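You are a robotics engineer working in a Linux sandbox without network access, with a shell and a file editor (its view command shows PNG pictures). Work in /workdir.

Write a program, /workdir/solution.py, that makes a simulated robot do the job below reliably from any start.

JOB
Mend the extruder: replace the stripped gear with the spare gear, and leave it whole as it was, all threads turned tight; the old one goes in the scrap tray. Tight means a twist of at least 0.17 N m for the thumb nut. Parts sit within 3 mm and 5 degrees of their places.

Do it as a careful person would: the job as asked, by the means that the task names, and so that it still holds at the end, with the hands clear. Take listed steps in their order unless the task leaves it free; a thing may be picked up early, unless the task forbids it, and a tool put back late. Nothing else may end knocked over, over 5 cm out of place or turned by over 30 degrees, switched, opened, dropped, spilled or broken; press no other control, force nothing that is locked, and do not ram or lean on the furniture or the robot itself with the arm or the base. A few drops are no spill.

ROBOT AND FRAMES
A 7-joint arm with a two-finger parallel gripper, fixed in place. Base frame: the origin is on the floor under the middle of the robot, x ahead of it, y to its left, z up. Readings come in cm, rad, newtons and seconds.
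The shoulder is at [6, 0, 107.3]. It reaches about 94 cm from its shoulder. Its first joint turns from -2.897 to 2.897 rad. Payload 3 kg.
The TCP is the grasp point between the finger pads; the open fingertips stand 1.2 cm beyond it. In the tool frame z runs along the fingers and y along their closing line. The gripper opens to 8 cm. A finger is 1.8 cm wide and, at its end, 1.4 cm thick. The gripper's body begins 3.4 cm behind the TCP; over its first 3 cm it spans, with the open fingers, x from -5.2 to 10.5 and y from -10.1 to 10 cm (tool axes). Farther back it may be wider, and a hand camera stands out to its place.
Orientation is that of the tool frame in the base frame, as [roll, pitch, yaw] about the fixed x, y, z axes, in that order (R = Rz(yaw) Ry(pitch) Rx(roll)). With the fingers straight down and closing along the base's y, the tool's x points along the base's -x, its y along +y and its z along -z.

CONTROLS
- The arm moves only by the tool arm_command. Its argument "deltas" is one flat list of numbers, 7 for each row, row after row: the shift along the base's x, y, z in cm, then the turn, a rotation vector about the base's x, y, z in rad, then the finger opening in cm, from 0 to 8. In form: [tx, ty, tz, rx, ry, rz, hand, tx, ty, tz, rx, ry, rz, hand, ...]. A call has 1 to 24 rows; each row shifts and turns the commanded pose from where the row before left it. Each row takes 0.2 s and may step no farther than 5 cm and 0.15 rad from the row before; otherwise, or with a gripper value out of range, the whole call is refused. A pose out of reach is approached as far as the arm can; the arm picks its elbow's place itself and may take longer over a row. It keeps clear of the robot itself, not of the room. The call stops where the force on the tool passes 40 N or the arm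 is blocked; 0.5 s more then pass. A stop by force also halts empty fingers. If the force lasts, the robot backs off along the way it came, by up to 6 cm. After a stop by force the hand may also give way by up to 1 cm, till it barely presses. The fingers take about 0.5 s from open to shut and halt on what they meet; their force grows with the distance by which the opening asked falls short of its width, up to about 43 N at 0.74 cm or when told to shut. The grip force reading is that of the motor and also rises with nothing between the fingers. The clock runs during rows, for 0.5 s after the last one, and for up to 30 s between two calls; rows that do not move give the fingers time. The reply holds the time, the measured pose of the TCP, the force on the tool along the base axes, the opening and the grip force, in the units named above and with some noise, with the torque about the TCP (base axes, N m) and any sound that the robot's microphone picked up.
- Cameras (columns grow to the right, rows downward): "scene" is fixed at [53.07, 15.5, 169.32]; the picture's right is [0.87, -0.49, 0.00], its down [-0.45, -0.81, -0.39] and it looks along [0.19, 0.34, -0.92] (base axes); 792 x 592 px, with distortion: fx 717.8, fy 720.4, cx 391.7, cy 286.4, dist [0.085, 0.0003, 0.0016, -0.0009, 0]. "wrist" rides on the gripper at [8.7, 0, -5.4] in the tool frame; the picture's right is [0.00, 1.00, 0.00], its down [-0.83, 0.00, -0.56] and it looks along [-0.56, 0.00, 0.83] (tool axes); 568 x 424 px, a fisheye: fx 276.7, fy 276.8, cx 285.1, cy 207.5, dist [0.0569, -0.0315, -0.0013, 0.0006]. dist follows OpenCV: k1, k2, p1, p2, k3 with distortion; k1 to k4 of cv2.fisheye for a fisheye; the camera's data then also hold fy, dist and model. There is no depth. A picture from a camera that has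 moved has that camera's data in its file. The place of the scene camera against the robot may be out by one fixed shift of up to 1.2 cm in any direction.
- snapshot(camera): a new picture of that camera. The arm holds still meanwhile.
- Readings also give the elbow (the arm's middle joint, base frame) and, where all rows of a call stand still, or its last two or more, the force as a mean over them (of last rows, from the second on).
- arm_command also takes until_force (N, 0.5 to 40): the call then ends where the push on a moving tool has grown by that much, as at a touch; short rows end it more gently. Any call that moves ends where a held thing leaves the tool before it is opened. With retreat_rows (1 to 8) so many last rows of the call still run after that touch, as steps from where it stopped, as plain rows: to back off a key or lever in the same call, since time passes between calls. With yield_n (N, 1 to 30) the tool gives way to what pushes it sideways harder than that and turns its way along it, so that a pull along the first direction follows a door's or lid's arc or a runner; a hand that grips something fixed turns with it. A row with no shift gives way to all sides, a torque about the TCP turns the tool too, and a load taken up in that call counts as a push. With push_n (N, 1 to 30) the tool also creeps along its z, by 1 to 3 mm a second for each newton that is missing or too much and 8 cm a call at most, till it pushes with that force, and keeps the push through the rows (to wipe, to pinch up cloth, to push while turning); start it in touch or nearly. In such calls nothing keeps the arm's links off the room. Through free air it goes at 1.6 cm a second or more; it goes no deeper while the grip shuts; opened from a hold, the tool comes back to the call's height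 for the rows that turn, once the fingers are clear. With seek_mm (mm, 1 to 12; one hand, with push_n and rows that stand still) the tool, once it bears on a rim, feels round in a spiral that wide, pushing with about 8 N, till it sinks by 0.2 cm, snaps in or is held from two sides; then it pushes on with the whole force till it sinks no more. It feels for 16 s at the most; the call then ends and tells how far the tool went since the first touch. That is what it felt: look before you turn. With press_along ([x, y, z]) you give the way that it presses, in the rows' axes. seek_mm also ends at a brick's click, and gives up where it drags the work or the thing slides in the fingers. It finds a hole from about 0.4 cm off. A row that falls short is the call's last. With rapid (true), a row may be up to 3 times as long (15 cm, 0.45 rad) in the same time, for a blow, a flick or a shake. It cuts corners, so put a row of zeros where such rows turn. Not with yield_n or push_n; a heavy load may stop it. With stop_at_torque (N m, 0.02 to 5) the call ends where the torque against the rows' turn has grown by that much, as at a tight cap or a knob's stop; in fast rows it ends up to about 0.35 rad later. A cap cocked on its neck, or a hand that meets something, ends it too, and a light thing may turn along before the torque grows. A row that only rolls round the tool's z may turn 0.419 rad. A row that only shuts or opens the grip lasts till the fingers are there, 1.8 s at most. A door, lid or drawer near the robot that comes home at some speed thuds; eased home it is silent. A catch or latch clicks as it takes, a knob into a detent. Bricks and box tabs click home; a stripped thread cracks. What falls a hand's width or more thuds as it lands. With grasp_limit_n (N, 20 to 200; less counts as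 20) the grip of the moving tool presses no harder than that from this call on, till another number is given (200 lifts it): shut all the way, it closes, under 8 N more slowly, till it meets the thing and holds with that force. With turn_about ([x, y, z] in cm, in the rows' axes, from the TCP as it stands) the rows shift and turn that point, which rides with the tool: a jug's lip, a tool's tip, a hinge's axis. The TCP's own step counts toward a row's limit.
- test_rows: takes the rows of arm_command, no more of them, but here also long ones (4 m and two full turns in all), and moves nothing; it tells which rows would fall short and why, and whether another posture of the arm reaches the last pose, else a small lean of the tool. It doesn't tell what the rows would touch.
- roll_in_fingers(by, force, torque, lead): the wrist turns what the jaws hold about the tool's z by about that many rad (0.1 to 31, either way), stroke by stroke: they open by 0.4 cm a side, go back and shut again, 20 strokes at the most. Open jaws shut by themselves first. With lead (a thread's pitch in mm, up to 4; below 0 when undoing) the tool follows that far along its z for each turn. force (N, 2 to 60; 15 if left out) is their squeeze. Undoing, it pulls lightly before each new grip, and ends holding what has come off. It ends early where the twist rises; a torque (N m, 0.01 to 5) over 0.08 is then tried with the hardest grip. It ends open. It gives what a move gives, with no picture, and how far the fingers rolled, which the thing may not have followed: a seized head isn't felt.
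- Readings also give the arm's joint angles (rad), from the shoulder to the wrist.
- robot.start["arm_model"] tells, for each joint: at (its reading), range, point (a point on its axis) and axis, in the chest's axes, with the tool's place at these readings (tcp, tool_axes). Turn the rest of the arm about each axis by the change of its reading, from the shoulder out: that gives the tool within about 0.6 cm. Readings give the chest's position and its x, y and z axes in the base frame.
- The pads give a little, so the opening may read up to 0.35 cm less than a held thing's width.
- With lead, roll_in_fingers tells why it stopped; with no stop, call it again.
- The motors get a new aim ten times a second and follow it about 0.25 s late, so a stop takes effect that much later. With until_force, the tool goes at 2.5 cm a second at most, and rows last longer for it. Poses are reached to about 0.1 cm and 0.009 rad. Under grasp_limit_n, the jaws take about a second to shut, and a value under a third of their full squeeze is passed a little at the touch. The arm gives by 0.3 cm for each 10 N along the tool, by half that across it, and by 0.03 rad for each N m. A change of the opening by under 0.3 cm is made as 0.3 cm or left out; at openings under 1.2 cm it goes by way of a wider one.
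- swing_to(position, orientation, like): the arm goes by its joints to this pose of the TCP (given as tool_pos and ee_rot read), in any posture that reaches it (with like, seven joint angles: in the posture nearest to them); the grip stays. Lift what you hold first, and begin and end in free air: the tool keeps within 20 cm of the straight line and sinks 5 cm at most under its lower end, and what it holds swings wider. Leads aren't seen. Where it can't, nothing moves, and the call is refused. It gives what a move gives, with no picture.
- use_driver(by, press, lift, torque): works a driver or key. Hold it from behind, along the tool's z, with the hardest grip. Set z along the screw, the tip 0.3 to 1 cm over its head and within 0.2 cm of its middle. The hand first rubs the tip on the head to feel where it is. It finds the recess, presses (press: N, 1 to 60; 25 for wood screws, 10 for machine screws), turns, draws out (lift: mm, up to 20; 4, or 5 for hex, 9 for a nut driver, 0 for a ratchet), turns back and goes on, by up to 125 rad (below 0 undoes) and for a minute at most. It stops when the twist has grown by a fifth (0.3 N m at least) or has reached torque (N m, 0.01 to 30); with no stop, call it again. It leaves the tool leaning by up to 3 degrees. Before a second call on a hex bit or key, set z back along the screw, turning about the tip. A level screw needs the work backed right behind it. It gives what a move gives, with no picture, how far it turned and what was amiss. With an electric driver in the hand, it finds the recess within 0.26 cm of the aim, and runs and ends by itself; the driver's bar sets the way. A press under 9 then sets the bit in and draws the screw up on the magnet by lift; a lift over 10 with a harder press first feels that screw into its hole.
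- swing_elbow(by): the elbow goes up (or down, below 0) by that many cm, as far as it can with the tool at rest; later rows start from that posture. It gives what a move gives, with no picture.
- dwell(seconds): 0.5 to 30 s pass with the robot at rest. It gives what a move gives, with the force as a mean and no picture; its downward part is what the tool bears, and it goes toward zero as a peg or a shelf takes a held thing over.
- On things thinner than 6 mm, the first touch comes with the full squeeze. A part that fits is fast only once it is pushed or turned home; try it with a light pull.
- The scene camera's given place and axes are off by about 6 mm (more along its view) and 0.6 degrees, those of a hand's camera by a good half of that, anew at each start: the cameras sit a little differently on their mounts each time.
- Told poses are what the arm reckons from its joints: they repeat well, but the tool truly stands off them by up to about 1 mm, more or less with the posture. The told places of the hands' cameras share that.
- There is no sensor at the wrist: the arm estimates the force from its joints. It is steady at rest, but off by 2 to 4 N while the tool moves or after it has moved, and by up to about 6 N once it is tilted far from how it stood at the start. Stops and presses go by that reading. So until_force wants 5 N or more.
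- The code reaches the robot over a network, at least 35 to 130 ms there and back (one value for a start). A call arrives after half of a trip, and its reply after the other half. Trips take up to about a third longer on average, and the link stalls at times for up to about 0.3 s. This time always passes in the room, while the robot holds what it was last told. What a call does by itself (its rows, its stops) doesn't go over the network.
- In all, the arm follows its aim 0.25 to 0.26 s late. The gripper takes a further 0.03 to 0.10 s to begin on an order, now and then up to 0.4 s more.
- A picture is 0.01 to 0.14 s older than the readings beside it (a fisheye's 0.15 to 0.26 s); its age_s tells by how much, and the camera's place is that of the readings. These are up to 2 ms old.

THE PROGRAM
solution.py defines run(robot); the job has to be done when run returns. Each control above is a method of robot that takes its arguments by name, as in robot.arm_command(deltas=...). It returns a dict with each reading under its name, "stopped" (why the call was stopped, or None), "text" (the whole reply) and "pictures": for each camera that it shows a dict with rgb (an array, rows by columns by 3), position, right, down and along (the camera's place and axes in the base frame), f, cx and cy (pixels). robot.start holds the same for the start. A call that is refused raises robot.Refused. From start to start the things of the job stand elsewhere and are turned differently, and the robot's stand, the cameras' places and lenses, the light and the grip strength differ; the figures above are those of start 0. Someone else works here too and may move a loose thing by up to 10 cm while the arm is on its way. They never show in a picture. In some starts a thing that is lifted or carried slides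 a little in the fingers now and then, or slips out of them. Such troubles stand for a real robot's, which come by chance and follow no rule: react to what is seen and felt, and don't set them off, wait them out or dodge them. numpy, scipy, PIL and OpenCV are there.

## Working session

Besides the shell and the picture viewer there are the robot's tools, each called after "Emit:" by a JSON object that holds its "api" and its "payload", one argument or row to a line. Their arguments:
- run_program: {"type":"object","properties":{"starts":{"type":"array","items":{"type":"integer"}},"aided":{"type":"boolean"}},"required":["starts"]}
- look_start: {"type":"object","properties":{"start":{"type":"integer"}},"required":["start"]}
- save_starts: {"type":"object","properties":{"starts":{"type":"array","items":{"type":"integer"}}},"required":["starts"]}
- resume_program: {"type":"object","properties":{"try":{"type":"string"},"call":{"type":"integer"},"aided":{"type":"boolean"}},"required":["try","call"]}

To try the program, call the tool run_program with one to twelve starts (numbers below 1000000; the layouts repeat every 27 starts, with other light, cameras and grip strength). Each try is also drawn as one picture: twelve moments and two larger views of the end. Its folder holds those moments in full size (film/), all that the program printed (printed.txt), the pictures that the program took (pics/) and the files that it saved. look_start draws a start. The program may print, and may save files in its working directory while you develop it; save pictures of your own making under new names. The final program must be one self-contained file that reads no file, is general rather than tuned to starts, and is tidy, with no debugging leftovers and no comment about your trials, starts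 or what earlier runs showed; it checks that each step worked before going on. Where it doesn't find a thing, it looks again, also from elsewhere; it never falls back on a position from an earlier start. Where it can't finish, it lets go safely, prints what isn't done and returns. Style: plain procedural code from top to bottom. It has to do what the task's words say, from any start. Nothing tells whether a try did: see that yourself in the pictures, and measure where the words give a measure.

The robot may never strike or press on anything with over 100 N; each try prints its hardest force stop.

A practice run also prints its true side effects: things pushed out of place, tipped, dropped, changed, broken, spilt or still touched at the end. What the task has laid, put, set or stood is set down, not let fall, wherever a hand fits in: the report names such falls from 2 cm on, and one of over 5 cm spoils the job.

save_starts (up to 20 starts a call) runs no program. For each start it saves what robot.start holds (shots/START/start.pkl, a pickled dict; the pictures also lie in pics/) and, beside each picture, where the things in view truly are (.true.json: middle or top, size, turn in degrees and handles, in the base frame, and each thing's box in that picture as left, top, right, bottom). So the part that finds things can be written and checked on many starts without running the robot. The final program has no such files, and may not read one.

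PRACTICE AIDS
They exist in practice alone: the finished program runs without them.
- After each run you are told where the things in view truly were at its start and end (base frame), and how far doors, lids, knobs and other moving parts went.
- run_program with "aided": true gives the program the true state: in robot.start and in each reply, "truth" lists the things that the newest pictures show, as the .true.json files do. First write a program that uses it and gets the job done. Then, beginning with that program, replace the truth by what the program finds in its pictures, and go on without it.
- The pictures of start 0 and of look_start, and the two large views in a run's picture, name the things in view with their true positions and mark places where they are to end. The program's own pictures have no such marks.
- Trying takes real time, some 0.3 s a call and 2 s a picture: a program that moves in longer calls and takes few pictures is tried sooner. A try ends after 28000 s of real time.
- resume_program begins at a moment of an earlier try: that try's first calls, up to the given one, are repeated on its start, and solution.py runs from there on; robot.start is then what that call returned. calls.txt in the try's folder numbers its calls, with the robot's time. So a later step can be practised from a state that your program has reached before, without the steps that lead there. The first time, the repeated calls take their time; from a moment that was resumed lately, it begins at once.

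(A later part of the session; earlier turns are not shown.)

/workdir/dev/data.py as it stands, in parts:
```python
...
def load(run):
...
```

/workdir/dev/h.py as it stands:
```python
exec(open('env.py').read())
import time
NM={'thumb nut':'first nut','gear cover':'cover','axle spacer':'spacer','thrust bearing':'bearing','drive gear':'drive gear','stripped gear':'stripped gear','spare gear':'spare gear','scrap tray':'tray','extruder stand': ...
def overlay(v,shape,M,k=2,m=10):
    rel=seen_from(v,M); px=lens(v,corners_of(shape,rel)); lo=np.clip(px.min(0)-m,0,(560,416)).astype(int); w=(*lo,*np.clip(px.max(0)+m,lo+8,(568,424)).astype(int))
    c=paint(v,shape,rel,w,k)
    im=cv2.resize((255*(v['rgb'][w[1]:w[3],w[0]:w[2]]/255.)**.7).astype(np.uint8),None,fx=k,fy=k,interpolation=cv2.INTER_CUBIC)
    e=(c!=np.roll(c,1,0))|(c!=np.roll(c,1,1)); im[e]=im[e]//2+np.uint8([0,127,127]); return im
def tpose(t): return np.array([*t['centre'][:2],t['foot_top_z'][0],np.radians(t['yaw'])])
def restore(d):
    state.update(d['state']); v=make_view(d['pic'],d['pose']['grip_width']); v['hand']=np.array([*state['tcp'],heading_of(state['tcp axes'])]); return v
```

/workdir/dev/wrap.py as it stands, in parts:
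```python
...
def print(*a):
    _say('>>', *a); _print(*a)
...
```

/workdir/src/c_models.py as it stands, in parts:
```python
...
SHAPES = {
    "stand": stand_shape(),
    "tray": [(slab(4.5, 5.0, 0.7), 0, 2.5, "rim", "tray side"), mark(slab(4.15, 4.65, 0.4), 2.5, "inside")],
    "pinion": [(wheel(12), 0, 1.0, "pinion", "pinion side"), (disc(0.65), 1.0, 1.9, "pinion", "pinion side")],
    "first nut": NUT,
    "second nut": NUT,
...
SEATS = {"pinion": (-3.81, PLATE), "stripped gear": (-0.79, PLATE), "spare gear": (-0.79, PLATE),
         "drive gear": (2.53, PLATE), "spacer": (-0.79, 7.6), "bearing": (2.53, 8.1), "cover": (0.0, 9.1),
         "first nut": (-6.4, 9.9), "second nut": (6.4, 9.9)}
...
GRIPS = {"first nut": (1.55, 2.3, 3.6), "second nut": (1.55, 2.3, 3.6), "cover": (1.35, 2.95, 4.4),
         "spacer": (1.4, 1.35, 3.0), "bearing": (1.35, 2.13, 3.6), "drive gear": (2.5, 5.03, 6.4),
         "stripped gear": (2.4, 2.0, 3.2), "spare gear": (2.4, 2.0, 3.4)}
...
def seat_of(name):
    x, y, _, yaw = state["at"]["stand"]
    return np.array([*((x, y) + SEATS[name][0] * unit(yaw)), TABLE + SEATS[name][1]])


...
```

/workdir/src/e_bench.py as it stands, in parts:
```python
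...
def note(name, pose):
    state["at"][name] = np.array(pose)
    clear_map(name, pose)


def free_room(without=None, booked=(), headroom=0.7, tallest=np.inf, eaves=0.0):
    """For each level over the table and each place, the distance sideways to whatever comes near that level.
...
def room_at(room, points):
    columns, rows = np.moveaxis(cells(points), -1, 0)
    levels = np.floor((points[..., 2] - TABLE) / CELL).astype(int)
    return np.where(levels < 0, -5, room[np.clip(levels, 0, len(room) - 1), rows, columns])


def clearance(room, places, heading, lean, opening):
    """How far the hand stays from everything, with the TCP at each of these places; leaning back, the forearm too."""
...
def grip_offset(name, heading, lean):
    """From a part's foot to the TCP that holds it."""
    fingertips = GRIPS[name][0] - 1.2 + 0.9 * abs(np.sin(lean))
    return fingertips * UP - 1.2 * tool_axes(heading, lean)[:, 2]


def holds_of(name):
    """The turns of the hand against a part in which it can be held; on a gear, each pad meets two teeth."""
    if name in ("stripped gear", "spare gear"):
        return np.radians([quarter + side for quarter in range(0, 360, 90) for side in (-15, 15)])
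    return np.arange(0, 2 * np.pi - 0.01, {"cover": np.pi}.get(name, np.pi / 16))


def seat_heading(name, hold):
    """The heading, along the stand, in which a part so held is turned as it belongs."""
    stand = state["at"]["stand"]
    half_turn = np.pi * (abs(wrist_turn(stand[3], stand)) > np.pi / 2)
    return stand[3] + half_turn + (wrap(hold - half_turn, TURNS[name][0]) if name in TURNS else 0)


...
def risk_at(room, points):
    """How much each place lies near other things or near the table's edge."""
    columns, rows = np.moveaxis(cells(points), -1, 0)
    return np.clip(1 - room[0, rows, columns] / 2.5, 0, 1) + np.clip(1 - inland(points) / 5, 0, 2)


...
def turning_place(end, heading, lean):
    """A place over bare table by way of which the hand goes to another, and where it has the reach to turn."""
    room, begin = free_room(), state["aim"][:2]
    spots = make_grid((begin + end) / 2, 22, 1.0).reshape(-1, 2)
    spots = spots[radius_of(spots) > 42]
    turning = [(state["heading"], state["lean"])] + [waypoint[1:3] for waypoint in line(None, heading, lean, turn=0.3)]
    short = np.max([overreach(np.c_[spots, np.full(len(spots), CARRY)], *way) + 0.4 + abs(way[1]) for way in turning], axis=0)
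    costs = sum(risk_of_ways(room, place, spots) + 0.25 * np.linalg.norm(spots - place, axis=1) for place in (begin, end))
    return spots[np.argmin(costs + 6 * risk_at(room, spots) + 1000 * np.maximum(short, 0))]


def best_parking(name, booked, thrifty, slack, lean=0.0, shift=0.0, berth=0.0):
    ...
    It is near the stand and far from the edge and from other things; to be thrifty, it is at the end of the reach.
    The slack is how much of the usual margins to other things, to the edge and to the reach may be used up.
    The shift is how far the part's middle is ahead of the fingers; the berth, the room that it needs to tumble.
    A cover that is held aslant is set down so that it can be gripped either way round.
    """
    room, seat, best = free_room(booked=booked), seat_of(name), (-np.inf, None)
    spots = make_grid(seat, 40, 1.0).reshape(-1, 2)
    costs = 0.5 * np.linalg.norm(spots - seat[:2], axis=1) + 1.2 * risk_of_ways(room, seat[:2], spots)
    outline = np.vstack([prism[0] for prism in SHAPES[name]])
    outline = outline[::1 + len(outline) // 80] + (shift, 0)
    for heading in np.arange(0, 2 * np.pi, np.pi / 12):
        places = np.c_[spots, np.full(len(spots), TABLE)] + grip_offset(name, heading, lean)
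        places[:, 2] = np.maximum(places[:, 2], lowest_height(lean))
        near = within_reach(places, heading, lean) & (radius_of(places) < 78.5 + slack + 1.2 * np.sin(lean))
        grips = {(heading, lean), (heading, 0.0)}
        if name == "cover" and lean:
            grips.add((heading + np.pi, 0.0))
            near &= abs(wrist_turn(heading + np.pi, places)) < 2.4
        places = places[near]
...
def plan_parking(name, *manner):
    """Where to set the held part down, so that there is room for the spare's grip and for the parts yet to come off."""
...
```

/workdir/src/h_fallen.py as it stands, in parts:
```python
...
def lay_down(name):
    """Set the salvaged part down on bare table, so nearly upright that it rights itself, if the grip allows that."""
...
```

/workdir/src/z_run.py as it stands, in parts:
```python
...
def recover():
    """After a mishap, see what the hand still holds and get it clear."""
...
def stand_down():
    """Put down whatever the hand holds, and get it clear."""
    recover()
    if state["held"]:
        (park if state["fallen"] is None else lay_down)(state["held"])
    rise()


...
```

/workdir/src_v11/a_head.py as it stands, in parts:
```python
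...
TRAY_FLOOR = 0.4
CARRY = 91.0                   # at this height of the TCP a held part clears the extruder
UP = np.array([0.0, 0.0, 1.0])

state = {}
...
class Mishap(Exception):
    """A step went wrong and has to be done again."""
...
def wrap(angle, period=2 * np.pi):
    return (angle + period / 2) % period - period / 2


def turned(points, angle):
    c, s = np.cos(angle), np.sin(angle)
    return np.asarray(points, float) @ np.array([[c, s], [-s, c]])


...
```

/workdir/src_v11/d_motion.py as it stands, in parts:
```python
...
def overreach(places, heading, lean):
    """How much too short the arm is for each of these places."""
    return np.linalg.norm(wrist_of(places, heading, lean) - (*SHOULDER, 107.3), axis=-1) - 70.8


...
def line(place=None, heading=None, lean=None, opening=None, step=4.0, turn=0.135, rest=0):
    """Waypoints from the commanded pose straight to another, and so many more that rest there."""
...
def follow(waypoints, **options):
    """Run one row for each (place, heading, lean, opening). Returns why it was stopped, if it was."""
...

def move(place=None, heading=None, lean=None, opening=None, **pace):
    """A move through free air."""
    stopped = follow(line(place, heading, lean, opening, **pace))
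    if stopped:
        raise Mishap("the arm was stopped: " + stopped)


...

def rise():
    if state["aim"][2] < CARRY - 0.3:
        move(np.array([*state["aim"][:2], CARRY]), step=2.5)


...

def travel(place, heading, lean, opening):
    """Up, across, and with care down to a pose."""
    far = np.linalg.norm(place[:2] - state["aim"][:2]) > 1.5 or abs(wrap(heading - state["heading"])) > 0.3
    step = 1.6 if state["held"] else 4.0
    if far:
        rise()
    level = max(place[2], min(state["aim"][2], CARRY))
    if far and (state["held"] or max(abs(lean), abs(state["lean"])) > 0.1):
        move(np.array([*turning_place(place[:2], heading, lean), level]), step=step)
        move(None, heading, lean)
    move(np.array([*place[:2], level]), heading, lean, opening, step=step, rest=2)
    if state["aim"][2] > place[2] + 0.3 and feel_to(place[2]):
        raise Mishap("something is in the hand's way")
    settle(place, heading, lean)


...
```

```bash
cd /workdir/dev && export OMP_NUM_THREADS=1 OPENBLAS_NUM_THREADS=1 && python3 - <<'E'
import pickle,numpy as np
R=pickle.load(open('/tmp/slips.pkl','rb')); print(len(R))
for n in ('nut','spacer','bearing','gear','cover'):
    for lab,f in (('over stand',lambda r:r[5]<9),('low',lambda r:r[5]>=9 and r[4]<87.5),('high',lambda r:r[5]>=9 and r[4]>=87.5)):
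        for real in (True,False):
            X=[r for r in R if n in r[1] and f(r) and r[0]==real]
            if X: print(n,lab,'real' if real else 'inj',len(X),' '.join('%.0f'%r[2] if r[2] is not None else '-' for r in sorted(X,key=lambda r:99 if r[2] is None else r[2])))
E
timeout 560 python3 t37.py 3 17 16 > /tmp/o1.txt & timeout 560 python3 t37.py 4 17 16 > /tmp/o2.txt; wait; cat /tmp/o1.txt /tmp/o2.txt | cut -c1-130
```

```text
256
nut over stand real 3 0 3 10
nut over stand inj 15 0 0 0 1 1 1 1 2 5 8 9 10 - - -
nut low real 5 0 1 4 5 -
nut low inj 6 0 0 0 0 0 1
nut high real 6 0 0 2 8 11 12
nut high inj 36 0 0 0 0 0 0 1 1 1 1 1 1 1 1 1 1 1 1 1 1 1 1 1 1 1 1 1 2 2 2 2 2 8 10 10 13
spacer over stand inj 15 0 0 0 0 0 0 1 1 1 1 2 2 10 17 18
spacer low inj 2 0 -
spacer high real 1 2
spacer high inj 20 0 0 1 1 1 1 2 2 3 3 4 6 7 9 19 23 - - - -
bearing over stand inj 21 0 0 0 0 0 0 0 0 0 0 1 2 7 8 9 11 12 13 - - -
bearing low inj 3 0 0 0
bearing high real 1 -
bearing high inj 16 0 0 0 1 1 1 1 1 1 1 1 1 2 2 5 -
gear over stand real 1 1
gear over stand inj 17 0 0 0 0 0 0 1 1 4 5 6 9 12 15 20 21 -
gear low real 2 0 1
gear low inj 6 0 0 0 0 0 1
gear high real 8 0 0 0 0 1 7 - -
gear high inj 29 0 0 0 0 0 0 1 1 1 1 1 1 1 1 2 2 2 3 5 5 7 7 12 42 - - - - -
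cover over stand real 2 0 0
cover over stand inj 12 0 1 1 2 3 5 7 8 8 9 9 10
cover low real 3 0 1 6
cover low inj 3 0 0 1
cover high real 2 0 7
cover high inj 21 0 0 0 1 1 1 1 1 1 1 1 1 1 1 2 2 2 2 2 2 5
17  spa 01 i1 | fir 01 i10 | sec 01 i0 | cov 00 i5 | spa 00 i2 | bea 00 i3 | dri 00 i7 7s
17  spa 10 i1 | fir 00 i3 | sec 00 i3 | cov 01 i8 | spa 01 i-0 | bea 00 i1 | dri 00 i1 6s
17  spa 01 i1 | fir 01 i7 | sec 01 i8 | cov 01 i5 | spa 10 i1 | bea 00 i1 | dri 00 i2 7s
17  spa 00 i1 | fir 00 i1 | sec 10 i1 | cov 00 i5 | spa 00 i1 | bea 00 i12 | dri 00 i2 4s
17  spa 01 i1 | fir 01 i8 | sec 01 i0 | cov 10 i5 | spa 00 i2 | bea 00 i3 | dri 01 i9 6s
17  spa 10 i1 | fir 00 i4 | sec 00 i2 | cov 00 i8 | spa 00 i9 | bea 00 i1 | dri 01 i1 6s
17  spa 10 i1 | fir 01 i8 | sec 00 i1 | cov 00 i8 | spa 00 i2 | bea 00 i1 | dri 00 i4 6s
17  spa 10 i2 | fir 00 i1 | sec 01 i10 | cov 00 i8 | spa 00 i4 | bea 00 i1 | dri 00 i2 6s
17 moved spa 10 i1 | fir 10 i11 | sec 00 i2 | cov 10 i8 | spa 00 i1 | bea 00 i1 | dri 00 i2 6s
17 moved spa 01 i1 | fir 10 i11 | sec 10 i1 | cov 00 i6 | spa 00 i2 | bea 00 i3 | dri 00 i1 6s
17 moved spa 01 i0 | fir 10 i11 | sec 10 i1 | cov 10 i8 | spa 00 i3 | bea 00 i3 | dri 00 i1 7s
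17 moved spa 00 i1 | fir 00 i11 | sec 10 i1 | cov 00 i7 | spa 00 i3 | bea 00 i2 | dri 00 i1 4s
17 moved fir 00 i11 | sec 00 i1 | cov 00 i1 | spa 00 i1 | bea 10 i1 | dri 00 i6 2s
17 moved spa 10 i1 | fir 00 i1 | sec 00 i4 | cov 00 i1 | spa 00 i1 | bea 00 i1 | dri 00 i6 6s
17 moved spa 10 i1 | fir 01 i9 | sec 01 i4 | cov 01 i8 | spa 00 i2 | bea 00 i3 | dri 00 i2 5s
17 moved spa 10 i1 | fir 00 i1 | sec 00 i5 | cov 00 i1 | spa 00 i9 | bea 00 i3 | dri 00 i6 6s
17  spa 10 i1 | fir 10 i8 | sec 00 i1 | cov 00 i5 | spa 00 i3 | bea 00 i11 | dri 00 i2 6s
17  spa 01 i1 | fir 01 i8 | sec 10 i1 | cov 01 i6 | spa 00 i4 | bea 00 i1 | dri 01 i9 7s
17  spa 10 i1 | fir 00 i6 | sec 01 i-0 | cov 01 i8 | spa 00 i1 | bea 00 i2 | dri 00 i3 5s
17  spa 10 i2 | fir 00 i1 | sec 00 i1 | cov 00 i8 | spa 00 i11 | bea 00 i4 | dri 00 i2 6s
17  spa 10 i1 | fir 00 i3 | sec 01 i9 | cov 00 i5 | spa 00 i8 | bea 00 i1 | dri 00 i2 6s
17  spa 01 i1 | fir 10 i1 | sec 10 i1 | cov 10 i7 | spa 00 i1 | bea 00 i1 | dri 00 i3 6s
17  spa 10 i2 | fir 00 i11 | sec 00 i1 | cov 00 i1 | spa 00 i0 | bea 00 i6 | dri 00 i8 6s
17  spa 00 i1 | fir 00 i12 | sec 00 i1 | cov 00 i7 | spa 00 i2 | bea 00 i1 | dri 00 i2 3s
17 moved spa 01 i1 | fir 10 i1 | sec 10 i1 | cov 00 i1 | spa 00 i9 | bea 00 i1 | dri 00 i5 6s
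17 moved spa 01 i1 | fir 01 i7 | sec 01 i8 | cov 01 i5 | spa 01 i0 | bea 00 i1 | dri 00 i1 6s
17 moved spa 01 i1 | fir 01 i9 | sec 01 i1 | cov 01 i6 | spa 01 i7 | bea 01 i1 | dri 01 i9 6s
17 moved spa 10 i1 | fir 10 i7 | sec 00 i1 | cov 00 i3 | spa 00 i1 | bea 00 i1 | dri 00 i8 6s
17 moved spa 01 i1 | fir 01 i11 | sec 10 i2 | cov 10 i5 | spa 00 i1 | bea 00 i8 | dri 00 i2 6s
17 moved spa 01 i1 | fir 10 i10 | sec 01 i8 | cov 10 i5 | spa 00 i2 | bea 00 i3 | dri 00 i1 6s
17 moved spa 01 i0 | fir 10 i11 | sec 10 i2 | cov 10 i8 | spa 00 i0 | bea 00 i4 | dri 00 i2 7s
17 moved spa 00 i1 | fir 00 i11 | sec 00 i1 | cov 00 i7 | spa 00 i0 | bea 00 i5 | dri 00 i2 3s
```

```bash
cd /workdir && python3 - <<'E'
def sub(f,a,b):
    s=open(f).read(); assert s.count(a)==1,(f,a,s.count(a)); open(f,'w').write(s.replace(a,b))
f='src/d_motion.py'
sub(f,'''def travel(place, heading, lean, opening):
    """Up, across, and with care down to a pose."""
    far = np.linalg.norm(place[:2] - state["aim"][:2]) > 1.5 or abs(wrap(heading - state["heading"])) > 0.3
    step = 1.6 if state["held"] else 4.0
    if far:
        rise()
    level = max(place[2], min(state["aim"][2], CARRY))
    if far and (state["held"] or max(abs(lean), abs(state["lean"])) > 0.1):
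        move(np.array([*turning_place(place[:2], heading, lean), level]), step=step)
        move(None, heading, lean)
    move(np.array([*place[:2], level]), heading, lean, opening, step=step, rest=2)
''','''def cross(place, heading, lean, opening=None, rest=0):
    """Go across to over a place. A held part is carried low where there is room, as it would bounce far from high up."""
    waypoints = line(place, heading, lean, opening, step=1.6 if state["held"] else 4.0, rest=rest)
    needed, rows = carrying_heights(waypoints), np.arange(len(waypoints))
    needed[-1] = max(needed[-1], place[2])
    heights = (needed - 1.5 * np.maximum(abs(rows[:, None] - rows) - 1, 0)).max(1)
    rise(heights[0])
    heights = np.maximum(heights, state["aim"][2] - 1.5 * (rows + 1))
    go([(np.array([*spot[:2], z]), *posture) for (spot, *posture), z in zip(waypoints, heights)])


def travel(place, heading, lean, opening):
    """Up, across, and with care down to a pose."""
    far = np.linalg.norm(place[:2] - state["aim"][:2]) > 1.5 or abs(wrap(heading - state["heading"])) > 0.3
    if far and (state["held"] or max(abs(lean), abs(state["lean"])) > 0.1):
        spot = turning_place(place[:2], heading, lean)
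        cross(np.array([*spot, LOW_CARRY]), state["heading"], state["lean"])
        cross(state["aim"], heading, lean)
        cross(place, heading, lean, opening, rest=2)
    else:
        if far:
            rise()
        move(np.array([*place[:2], max(place[2], min(state["aim"][2], CARRY))]), heading, lean, opening, rest=2)
''')
sub(f,'''def move(place=None, heading=None, lean=None, opening=None, **pace):
    """A move through free air."""
    stopped = follow(line(place, heading, lean, opening, **pace))
    if stopped:
        raise Mishap("the arm was stopped: " + stopped)
''','''def go(waypoints):
    """Follow waypoints through free air."""
    stopped = follow(waypoints)
    if stopped:
        raise Mishap("the arm was stopped: " + stopped)


def move(place=None, heading=None, lean=None, opening=None, **pace):
    go(line(place, heading, lean, opening, **pace))
''')
sub(f,'''def rise():
    if state["aim"][2] < CARRY - 0.3:
        move(np.array([*state["aim"][:2], CARRY]), step=2.5)
''','''def rise(z=CARRY):
    if state["aim"][2] < z - 0.3:
        move(np.array([*state["aim"][:2], z]), step=2.5)
''')
sub(f,'''        cross(state["aim"], heading, lean)
''','''        cross(np.array([*spot, LOW_CARRY]), heading, lean)
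''')
sub(f,'''        spot = turning_place(place[:2], heading, lean)
        cross(np.array([*spot, LOW_CARRY]), state["heading"], state["lean"])
        cross(np.array([*spot, LOW_CARRY]), heading, lean)
''','''        spot = np.array([*turning_place(place[:2], heading, lean), LOW_CARRY])
        cross(spot, state["heading"], state["lean"])
        cross(spot, heading, lean)
''')
sub('src/a_head.py','''clears the extruder
''','''clears the extruder
LOW_CARRY = 82.0               # and at this one the tray and the parts on the table
''')
f='src/e_bench.py'
sub(f,'''    outline = np.vstack([prism[0] for prism in SHAPES[name]])
    outline = outline[::1 + len(outline) // 80] + (shift, 0)
''','''    outline = outline_of(name) + (shift, 0)
''')
sub(f,'''def holds_of(name):''','''def outline_of(name):
    points = np.vstack([prism[0] for prism in SHAPES[name]])
    return points[::1 + len(points) // 80]


def carrying_heights(waypoints):
    """For each waypoint, the height of the TCP from which on the hand and an upright part in it stay clear."""
    name, heights = state["held"], np.full(len(waypoints), CARRY)
    if name and state["fallen"] is None:
        room, outline, levels = free_room(headroom=1.2), outline_of(name), np.arange(LOW_CARRY, CARRY)
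        for k, (spot, heading, lean, _) in enumerate(waypoints):
            places = spot * (1, 1, 0) + levels[:, None] * UP
            foot = np.c_[turned(outline, heading), np.zeros(len(outline))] - grip_offset(name, heading, lean)
            free = np.minimum(clearance(room, places, heading, lean, GRIPS[name][1]), room_at(room, places[:, None] + foot).min(1))
            tight = (free < 2) | (overreach(places, heading, lean) > -0.3)
            heights[k] = np.max(levels[tight] + 1, initial=LOW_CARRY)
    return heights


def holds_of(name):''')
f='src/z_run.py'
sub(f,'''    """Put down whatever the hand holds, and get it clear."""
    recover()
    if state["held"]:
        (park if state["fallen"] is None else lay_down)(state["held"])
    rise()
''','''    """Put down whatever the hand holds, on the table or else back on the extruder, and get the hand clear."""
    recover()
    name = state["held"]
    if name and state["fallen"] is not None:
        lay_down(name)
    elif name:
        (park if plan_parking(name, state["lean"]) else put_on)(name)
    rise()
''')
E
./build.sh; sed -n '/^def cross/,/^def look/p' src/d_motion.py
```

```text
1826 solution.py
def cross(place, heading, lean, opening=None, rest=0):
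    """Go across to over a place. A held part is carried low where there is room, as it would bounce far from high up."""
    waypoints = line(place, heading, lean, opening, step=1.6 if state["held"] else 4.0, rest=rest)
    needed, rows = carrying_heights(waypoints), np.arange(len(waypoints))
    needed[-1] = max(needed[-1], place[2])
    heights = (needed - 1.5 * np.maximum(abs(rows[:, None] - rows) - 1, 0)).max(1)
    rise(heights[0])
    heights = np.maximum(heights, state["aim"][2] - 1.5 * (rows + 1))
    go([(np.array([*spot[:2], z]), *posture) for (spot, *posture), z in zip(waypoints, heights)])


def travel(place, heading, lean, opening):
    """Up, across, and with care down to a pose."""
    far = np.linalg.norm(place[:2] - state["aim"][:2]) > 1.5 or abs(wrap(heading - state["heading"])) > 0.3
    if far and (state["held"] or max(abs(lean), abs(state["lean"])) > 0.1):
        spot = np.array([*turning_place(place[:2], heading, lean), LOW_CARRY])
        cross(spot, state["heading"], state["lean"])
        cross(spot, heading, lean)
        cross(place, heading, lean, opening, rest=2)
    else:
        if far:
            rise()
        move(np.array([*place[:2], max(place[2], min(state["aim"][2], CARRY))]), heading, lean, opening, rest=2)
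    if state["aim"][2] > place[2] + 0.3 and feel_to(place[2]):
        raise Mishap("something is in the hand's way")
    settle(place, heading, lean)


def look():
```

```bash
cd /workdir/dev && export OMP_NUM_THREADS=1 OPENBLAS_NUM_THREADS=1 && cat > t38.py <<'E'
exec(open('u.py').read())
BB=sum([pickle.load(open(f'/tmp/benches{k}.pkl','rb')) for k in (0,1)],[])
def follow(w,**o):
    p=np.array([state['aim']]+[x[0] for x in w]); assert np.linalg.norm(np.diff(p,axis=0),axis=1).max()<5
    print('[%s]'%' '.join('%.0f'%x[0][2] for x in w),end=' ')
    state.update(aim=w[-1][0],heading=w[-1][1],lean=w[-1][2])
def settle(p,h,l): state.update(aim=p); print()
for L in (12,17):
    b=[b for b in BB if b['layout']==L][0]
    state.update(grid=b['grid'],heights=b['heights'].copy(),edge=b['edge'],at={},held=None,fallen=None,heading=0.,lean=0.,opening=0.)
    state['fitted']={n:0. for n in SEATS if n!='spare gear'}; note('stand',b['stand'].copy())
    tr=b['T']['scrap tray']; note('tray',[*tr['centre'][:2],76,np.radians(tr['yaw'])]); sp=b['T']['spare gear']; note('spare gear',[*sp['centre'][:2],76,np.radians(sp['yaw'])])
    for n in ["first nut", "second nut", "cover", "drive gear"]:
        del state['fitted'][n]; state.update(held=n,aim=np.array([*seat_of(n)[:2],91.]),heading=seat_heading(n,0.)); p,h=plan_parking(n,0.)
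        t0=time.time(); print(n,end=' '); travel(p+6*UP,h,0.,None); state['aim']=p
        print('   back',end=' '); travel(np.array([*seat_of(n)[:2],91.]),seat_heading(n,0.),0.,None); note(n,[*p[:2],76,h]); print('%.1fs'%(time.time()-t0))
E
python3 t38.py
```

```text
first nut [91 91 91 91 91 90 90] [88 88 89 89 89 89 89 90 90 90 90 90 90 90 90 90 90 89 89 89] [88 86 86 86 85 84 84] 
   back [80 82 84 86] [86 86 86 86 86] [88 89] [89 89 90 90 90 90 90 90 90 90 90 90 89 89 89 89 89 88 86 86] [88 91] [91 91 91 91 91 91 91] 
0.7s
second nut [91 91 91 91 91 90 88] [87 86 86 88 89 89 89 89 89 89 89 89 89 89 89 89 89 89] [88 87 86 86 86 86 85 84 82 82 82 84 84] 
   back [80 82] [82 82 84 85 86 86 86 86 88 89 89] [89 89 89 89 89 89 89 89 89 89 89 89 89 88 86 86 86 86] [88 91] [91 91 91 91 91 91 91] 
0.7s
cover [90 90 90 90 89 88 87 86] [86 86 86 87 88 90 90 90 90 90 90 89 89 89 89 89] [89 90 90 90 90 90 90 90 88 87 86 84] [84 83] 
   back [80 82 84 86 88] [88 90 90 90 90 90 90 90 89 89] [89 89 89 89 90 90 90 90 90 90 88 87 86 86 86 86] [88] [88 89 90 90 90 90 90 91 91] 
0.7s
drive gear [91 91 91 91 90 89 89 88] [88 88 87 87 87 87 87 87 87] [87 87 86 84 84 84] 
   back [81 83 86] [86 87 87 87] [87 87 87 87 87 87 88 88 88] [89] [89 90 91 91 91 91 91 91] 
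0.7s
first nut [91 91 91 91 91 90 90] [88 88 89 89 89 89 89 89 89] [88 87 86 86 86 86 85 84 82 84 84] 
   back [80 82 84] [84 85 86 86 86 86 88 89 89] [89 89 89 89 89 89 88 86 86] [88 91] [91 91 91 91 91 91 91] 
0.7s
second nut [91 91 91 90 88 87 86 84 82 82 82 82 82] [82 82 82 82 82 82 82 82 82 82 82] [82 82 82 82 84 84] 
   back [80 82] [82 82 82 82 82] [82 82 82 82 82 82 82 82 82 82 82] [82 82 82 82 84 86 87 88 90 91 91 91 91 91 91] 
0.7s
cover [90 90 90 90 90 90 90 90 90 90] [90 90 90 90 90 90 90 90 90 90 90 90 90 90 90 90 90 90 90 90 90 90 90 90 90 90 90] [90 90 90 90 88 87 86 84 83] 
   back [80 82 84 86 88] [88 90 90 90 90 90] [90 90 90 90 90 90 90 90 90 90 90 90 90 90 90 90 90 90 90 90 90 90 90 90 90 90 90] [90 90 90 90 90 90 90 90 91 91] 
0.7s
drive gear [90 90 91 91 91 91 91 91 91 91 90] [88 86 88 89 89 89 89 89 89 89 88 86 86 86 86 86 86 86 86 86 86 86 86] [86 86 84 84 84] 
   back [81 84 86] [86 86 86 86] [86 86 86 86 86 86 86 86 86 86 86 88 89 89 89 89 89 89 89 88 86 86 86] [88 91] [91 91 91 91 91 91 91 91 91 91 91 91] 
0.7s
```

```bash
cd /workdir && python3 - <<'E'
def sub(f,a,b):
    s=open(f).read(); assert s.count(a)==1,(f,a,s.count(a)); open(f,'w').write(s.replace(a,b))
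f='src/e_bench.py'
sub(f,'''    """A place over bare table by way of which the hand goes to another, and where it has the reach to turn."""''','''    """A place over bare table by way of which the hand goes to another, and where it has the reach and the room to turn."""''')
sub(f,'''    return spots[np.argmin(costs + 6 * risk_at(room, spots) + 1000 * np.maximum(short, 0))]''','''    costs -= 0.4 * np.minimum(room_at(room, np.c_[spots, np.full(len(spots), LOW_CARRY - 1)]), 11)
    return spots[np.argmin(costs + 6 * risk_at(room, spots) + 1000 * np.maximum(short, 0))]''')
E
./build.sh; cd dev; OMP_NUM_THREADS=1 python3 t38.py
```

```text
1827 solution.py
first nut [91 91 91 90 90 88 87 86 86 86] [86 86 86 86 85 86 86 86 86 86 86 86 86 86 86 86 86 85 85 85] [84 84 84 84] 
   back [80 82 84] [84 85 85] [85 85 86 86 86 86 86 86 86 86 86 86 86 86 85 86 86 86 86 86] [86 87 88 90 91 91 91 91 91 91] 
0.6s
second nut [91 91 91 90 88 87 86 85 84 82] [82 82 82 82 82 82 82 84 85 86 86 86 85 85 85 86 86 86] [84 83 82 82 82 82 84 84] 
   back [80 82] [82 82 82 84 85 85 85] [86] [86 86 85 85 85 86 86 86 85 84 82 82 82 82 82 82 82 82] [84] [84 85 86 87 88 90 91 91 91 91 91 91] 
0.6s
cover [90 90 90 90 89 88 87 86 86 86 86] [84 84 84 84 84 82 84 85 86 86 86 86 86 86 86 86] [87] [87 87 87 87 87 86 85 85 85 84 83 83] 
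   back [79 81 83 85] [85 85 85 86 87 87 87 87 87 86] [86 86 86 86 86 86 86 85 84 82 84 84 84 84 84 84] [86] [86 86 86 87 88 90 90 90 90 90 91 91] 
0.7s
drive gear [91 91 91 91 90 90 88 87 86 86] [86 86 86 86 84 83 82 82 82] [82 83 84 84] 
   back [80 82] [82 82 82] [82 82 83 84 86 86 86 86 86] [86] [86 88 89 90 91 91 91 91 91 91 91] 
0.7s
first nut [91 91 91 91 90 88 87 86] [86 86 86 86 87 87 87 87 87] [86 86 86 86 85 84 82 84 84] 
   back [80 82 84] [84 85 86 86 86 87 87] [86 87 87 87 86 86 86 86 86] [88] [88 90 91 91 91 91 91 91] 
0.6s
second nut [91 91 91 90 88 87 86 84 82 82 82 82 82] [82 82 82 82 82 82 82 82 82 82 82] [82 82 82 82 84 84] 
   back [80 82] [82 82 82 82 82] [82 82 82 82 82 82 82 82 82 82 82] [82 82 82 82 84 86 87 88 90 91 91 91 91 91 91] 
0.7s
cover [90 90 90 90 90 90 90 90 90 90 90 90 88] [87 86 86 86 84 84 86 86 86 86 86 86 86 86 86 86 86 84 83 82 82 82 82 82 82 82 82] [82 83 83] 
   back [80 82] [82 82 82] [82 82 82 82 82 82 82 83 84 86 86 86 86 86 86 86 86 86 86 86 84 84 86 86 86 86 86] [88 90] [90 90 90 90 90 90 90 90 90 90 90 90 91 91] 
0.7s
drive gear [90 90 91 91 91 91 91 91 91 91 90 88] [86 86 86 88 88 88 88 88 88 88 88 86 86 86 86 86 86 86 84 84 84 86 86] [84 83 83 84 84] 
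   back [81 83] [83 84 86 86] [84 84 84 84 86 86 86 86 86 86 86 88 88 88 88 88 88 88 88 86 86 86 86] [88 90] [90 91 91 91 91 91 91 91 91 91 91 91 91] 
0.7s
```

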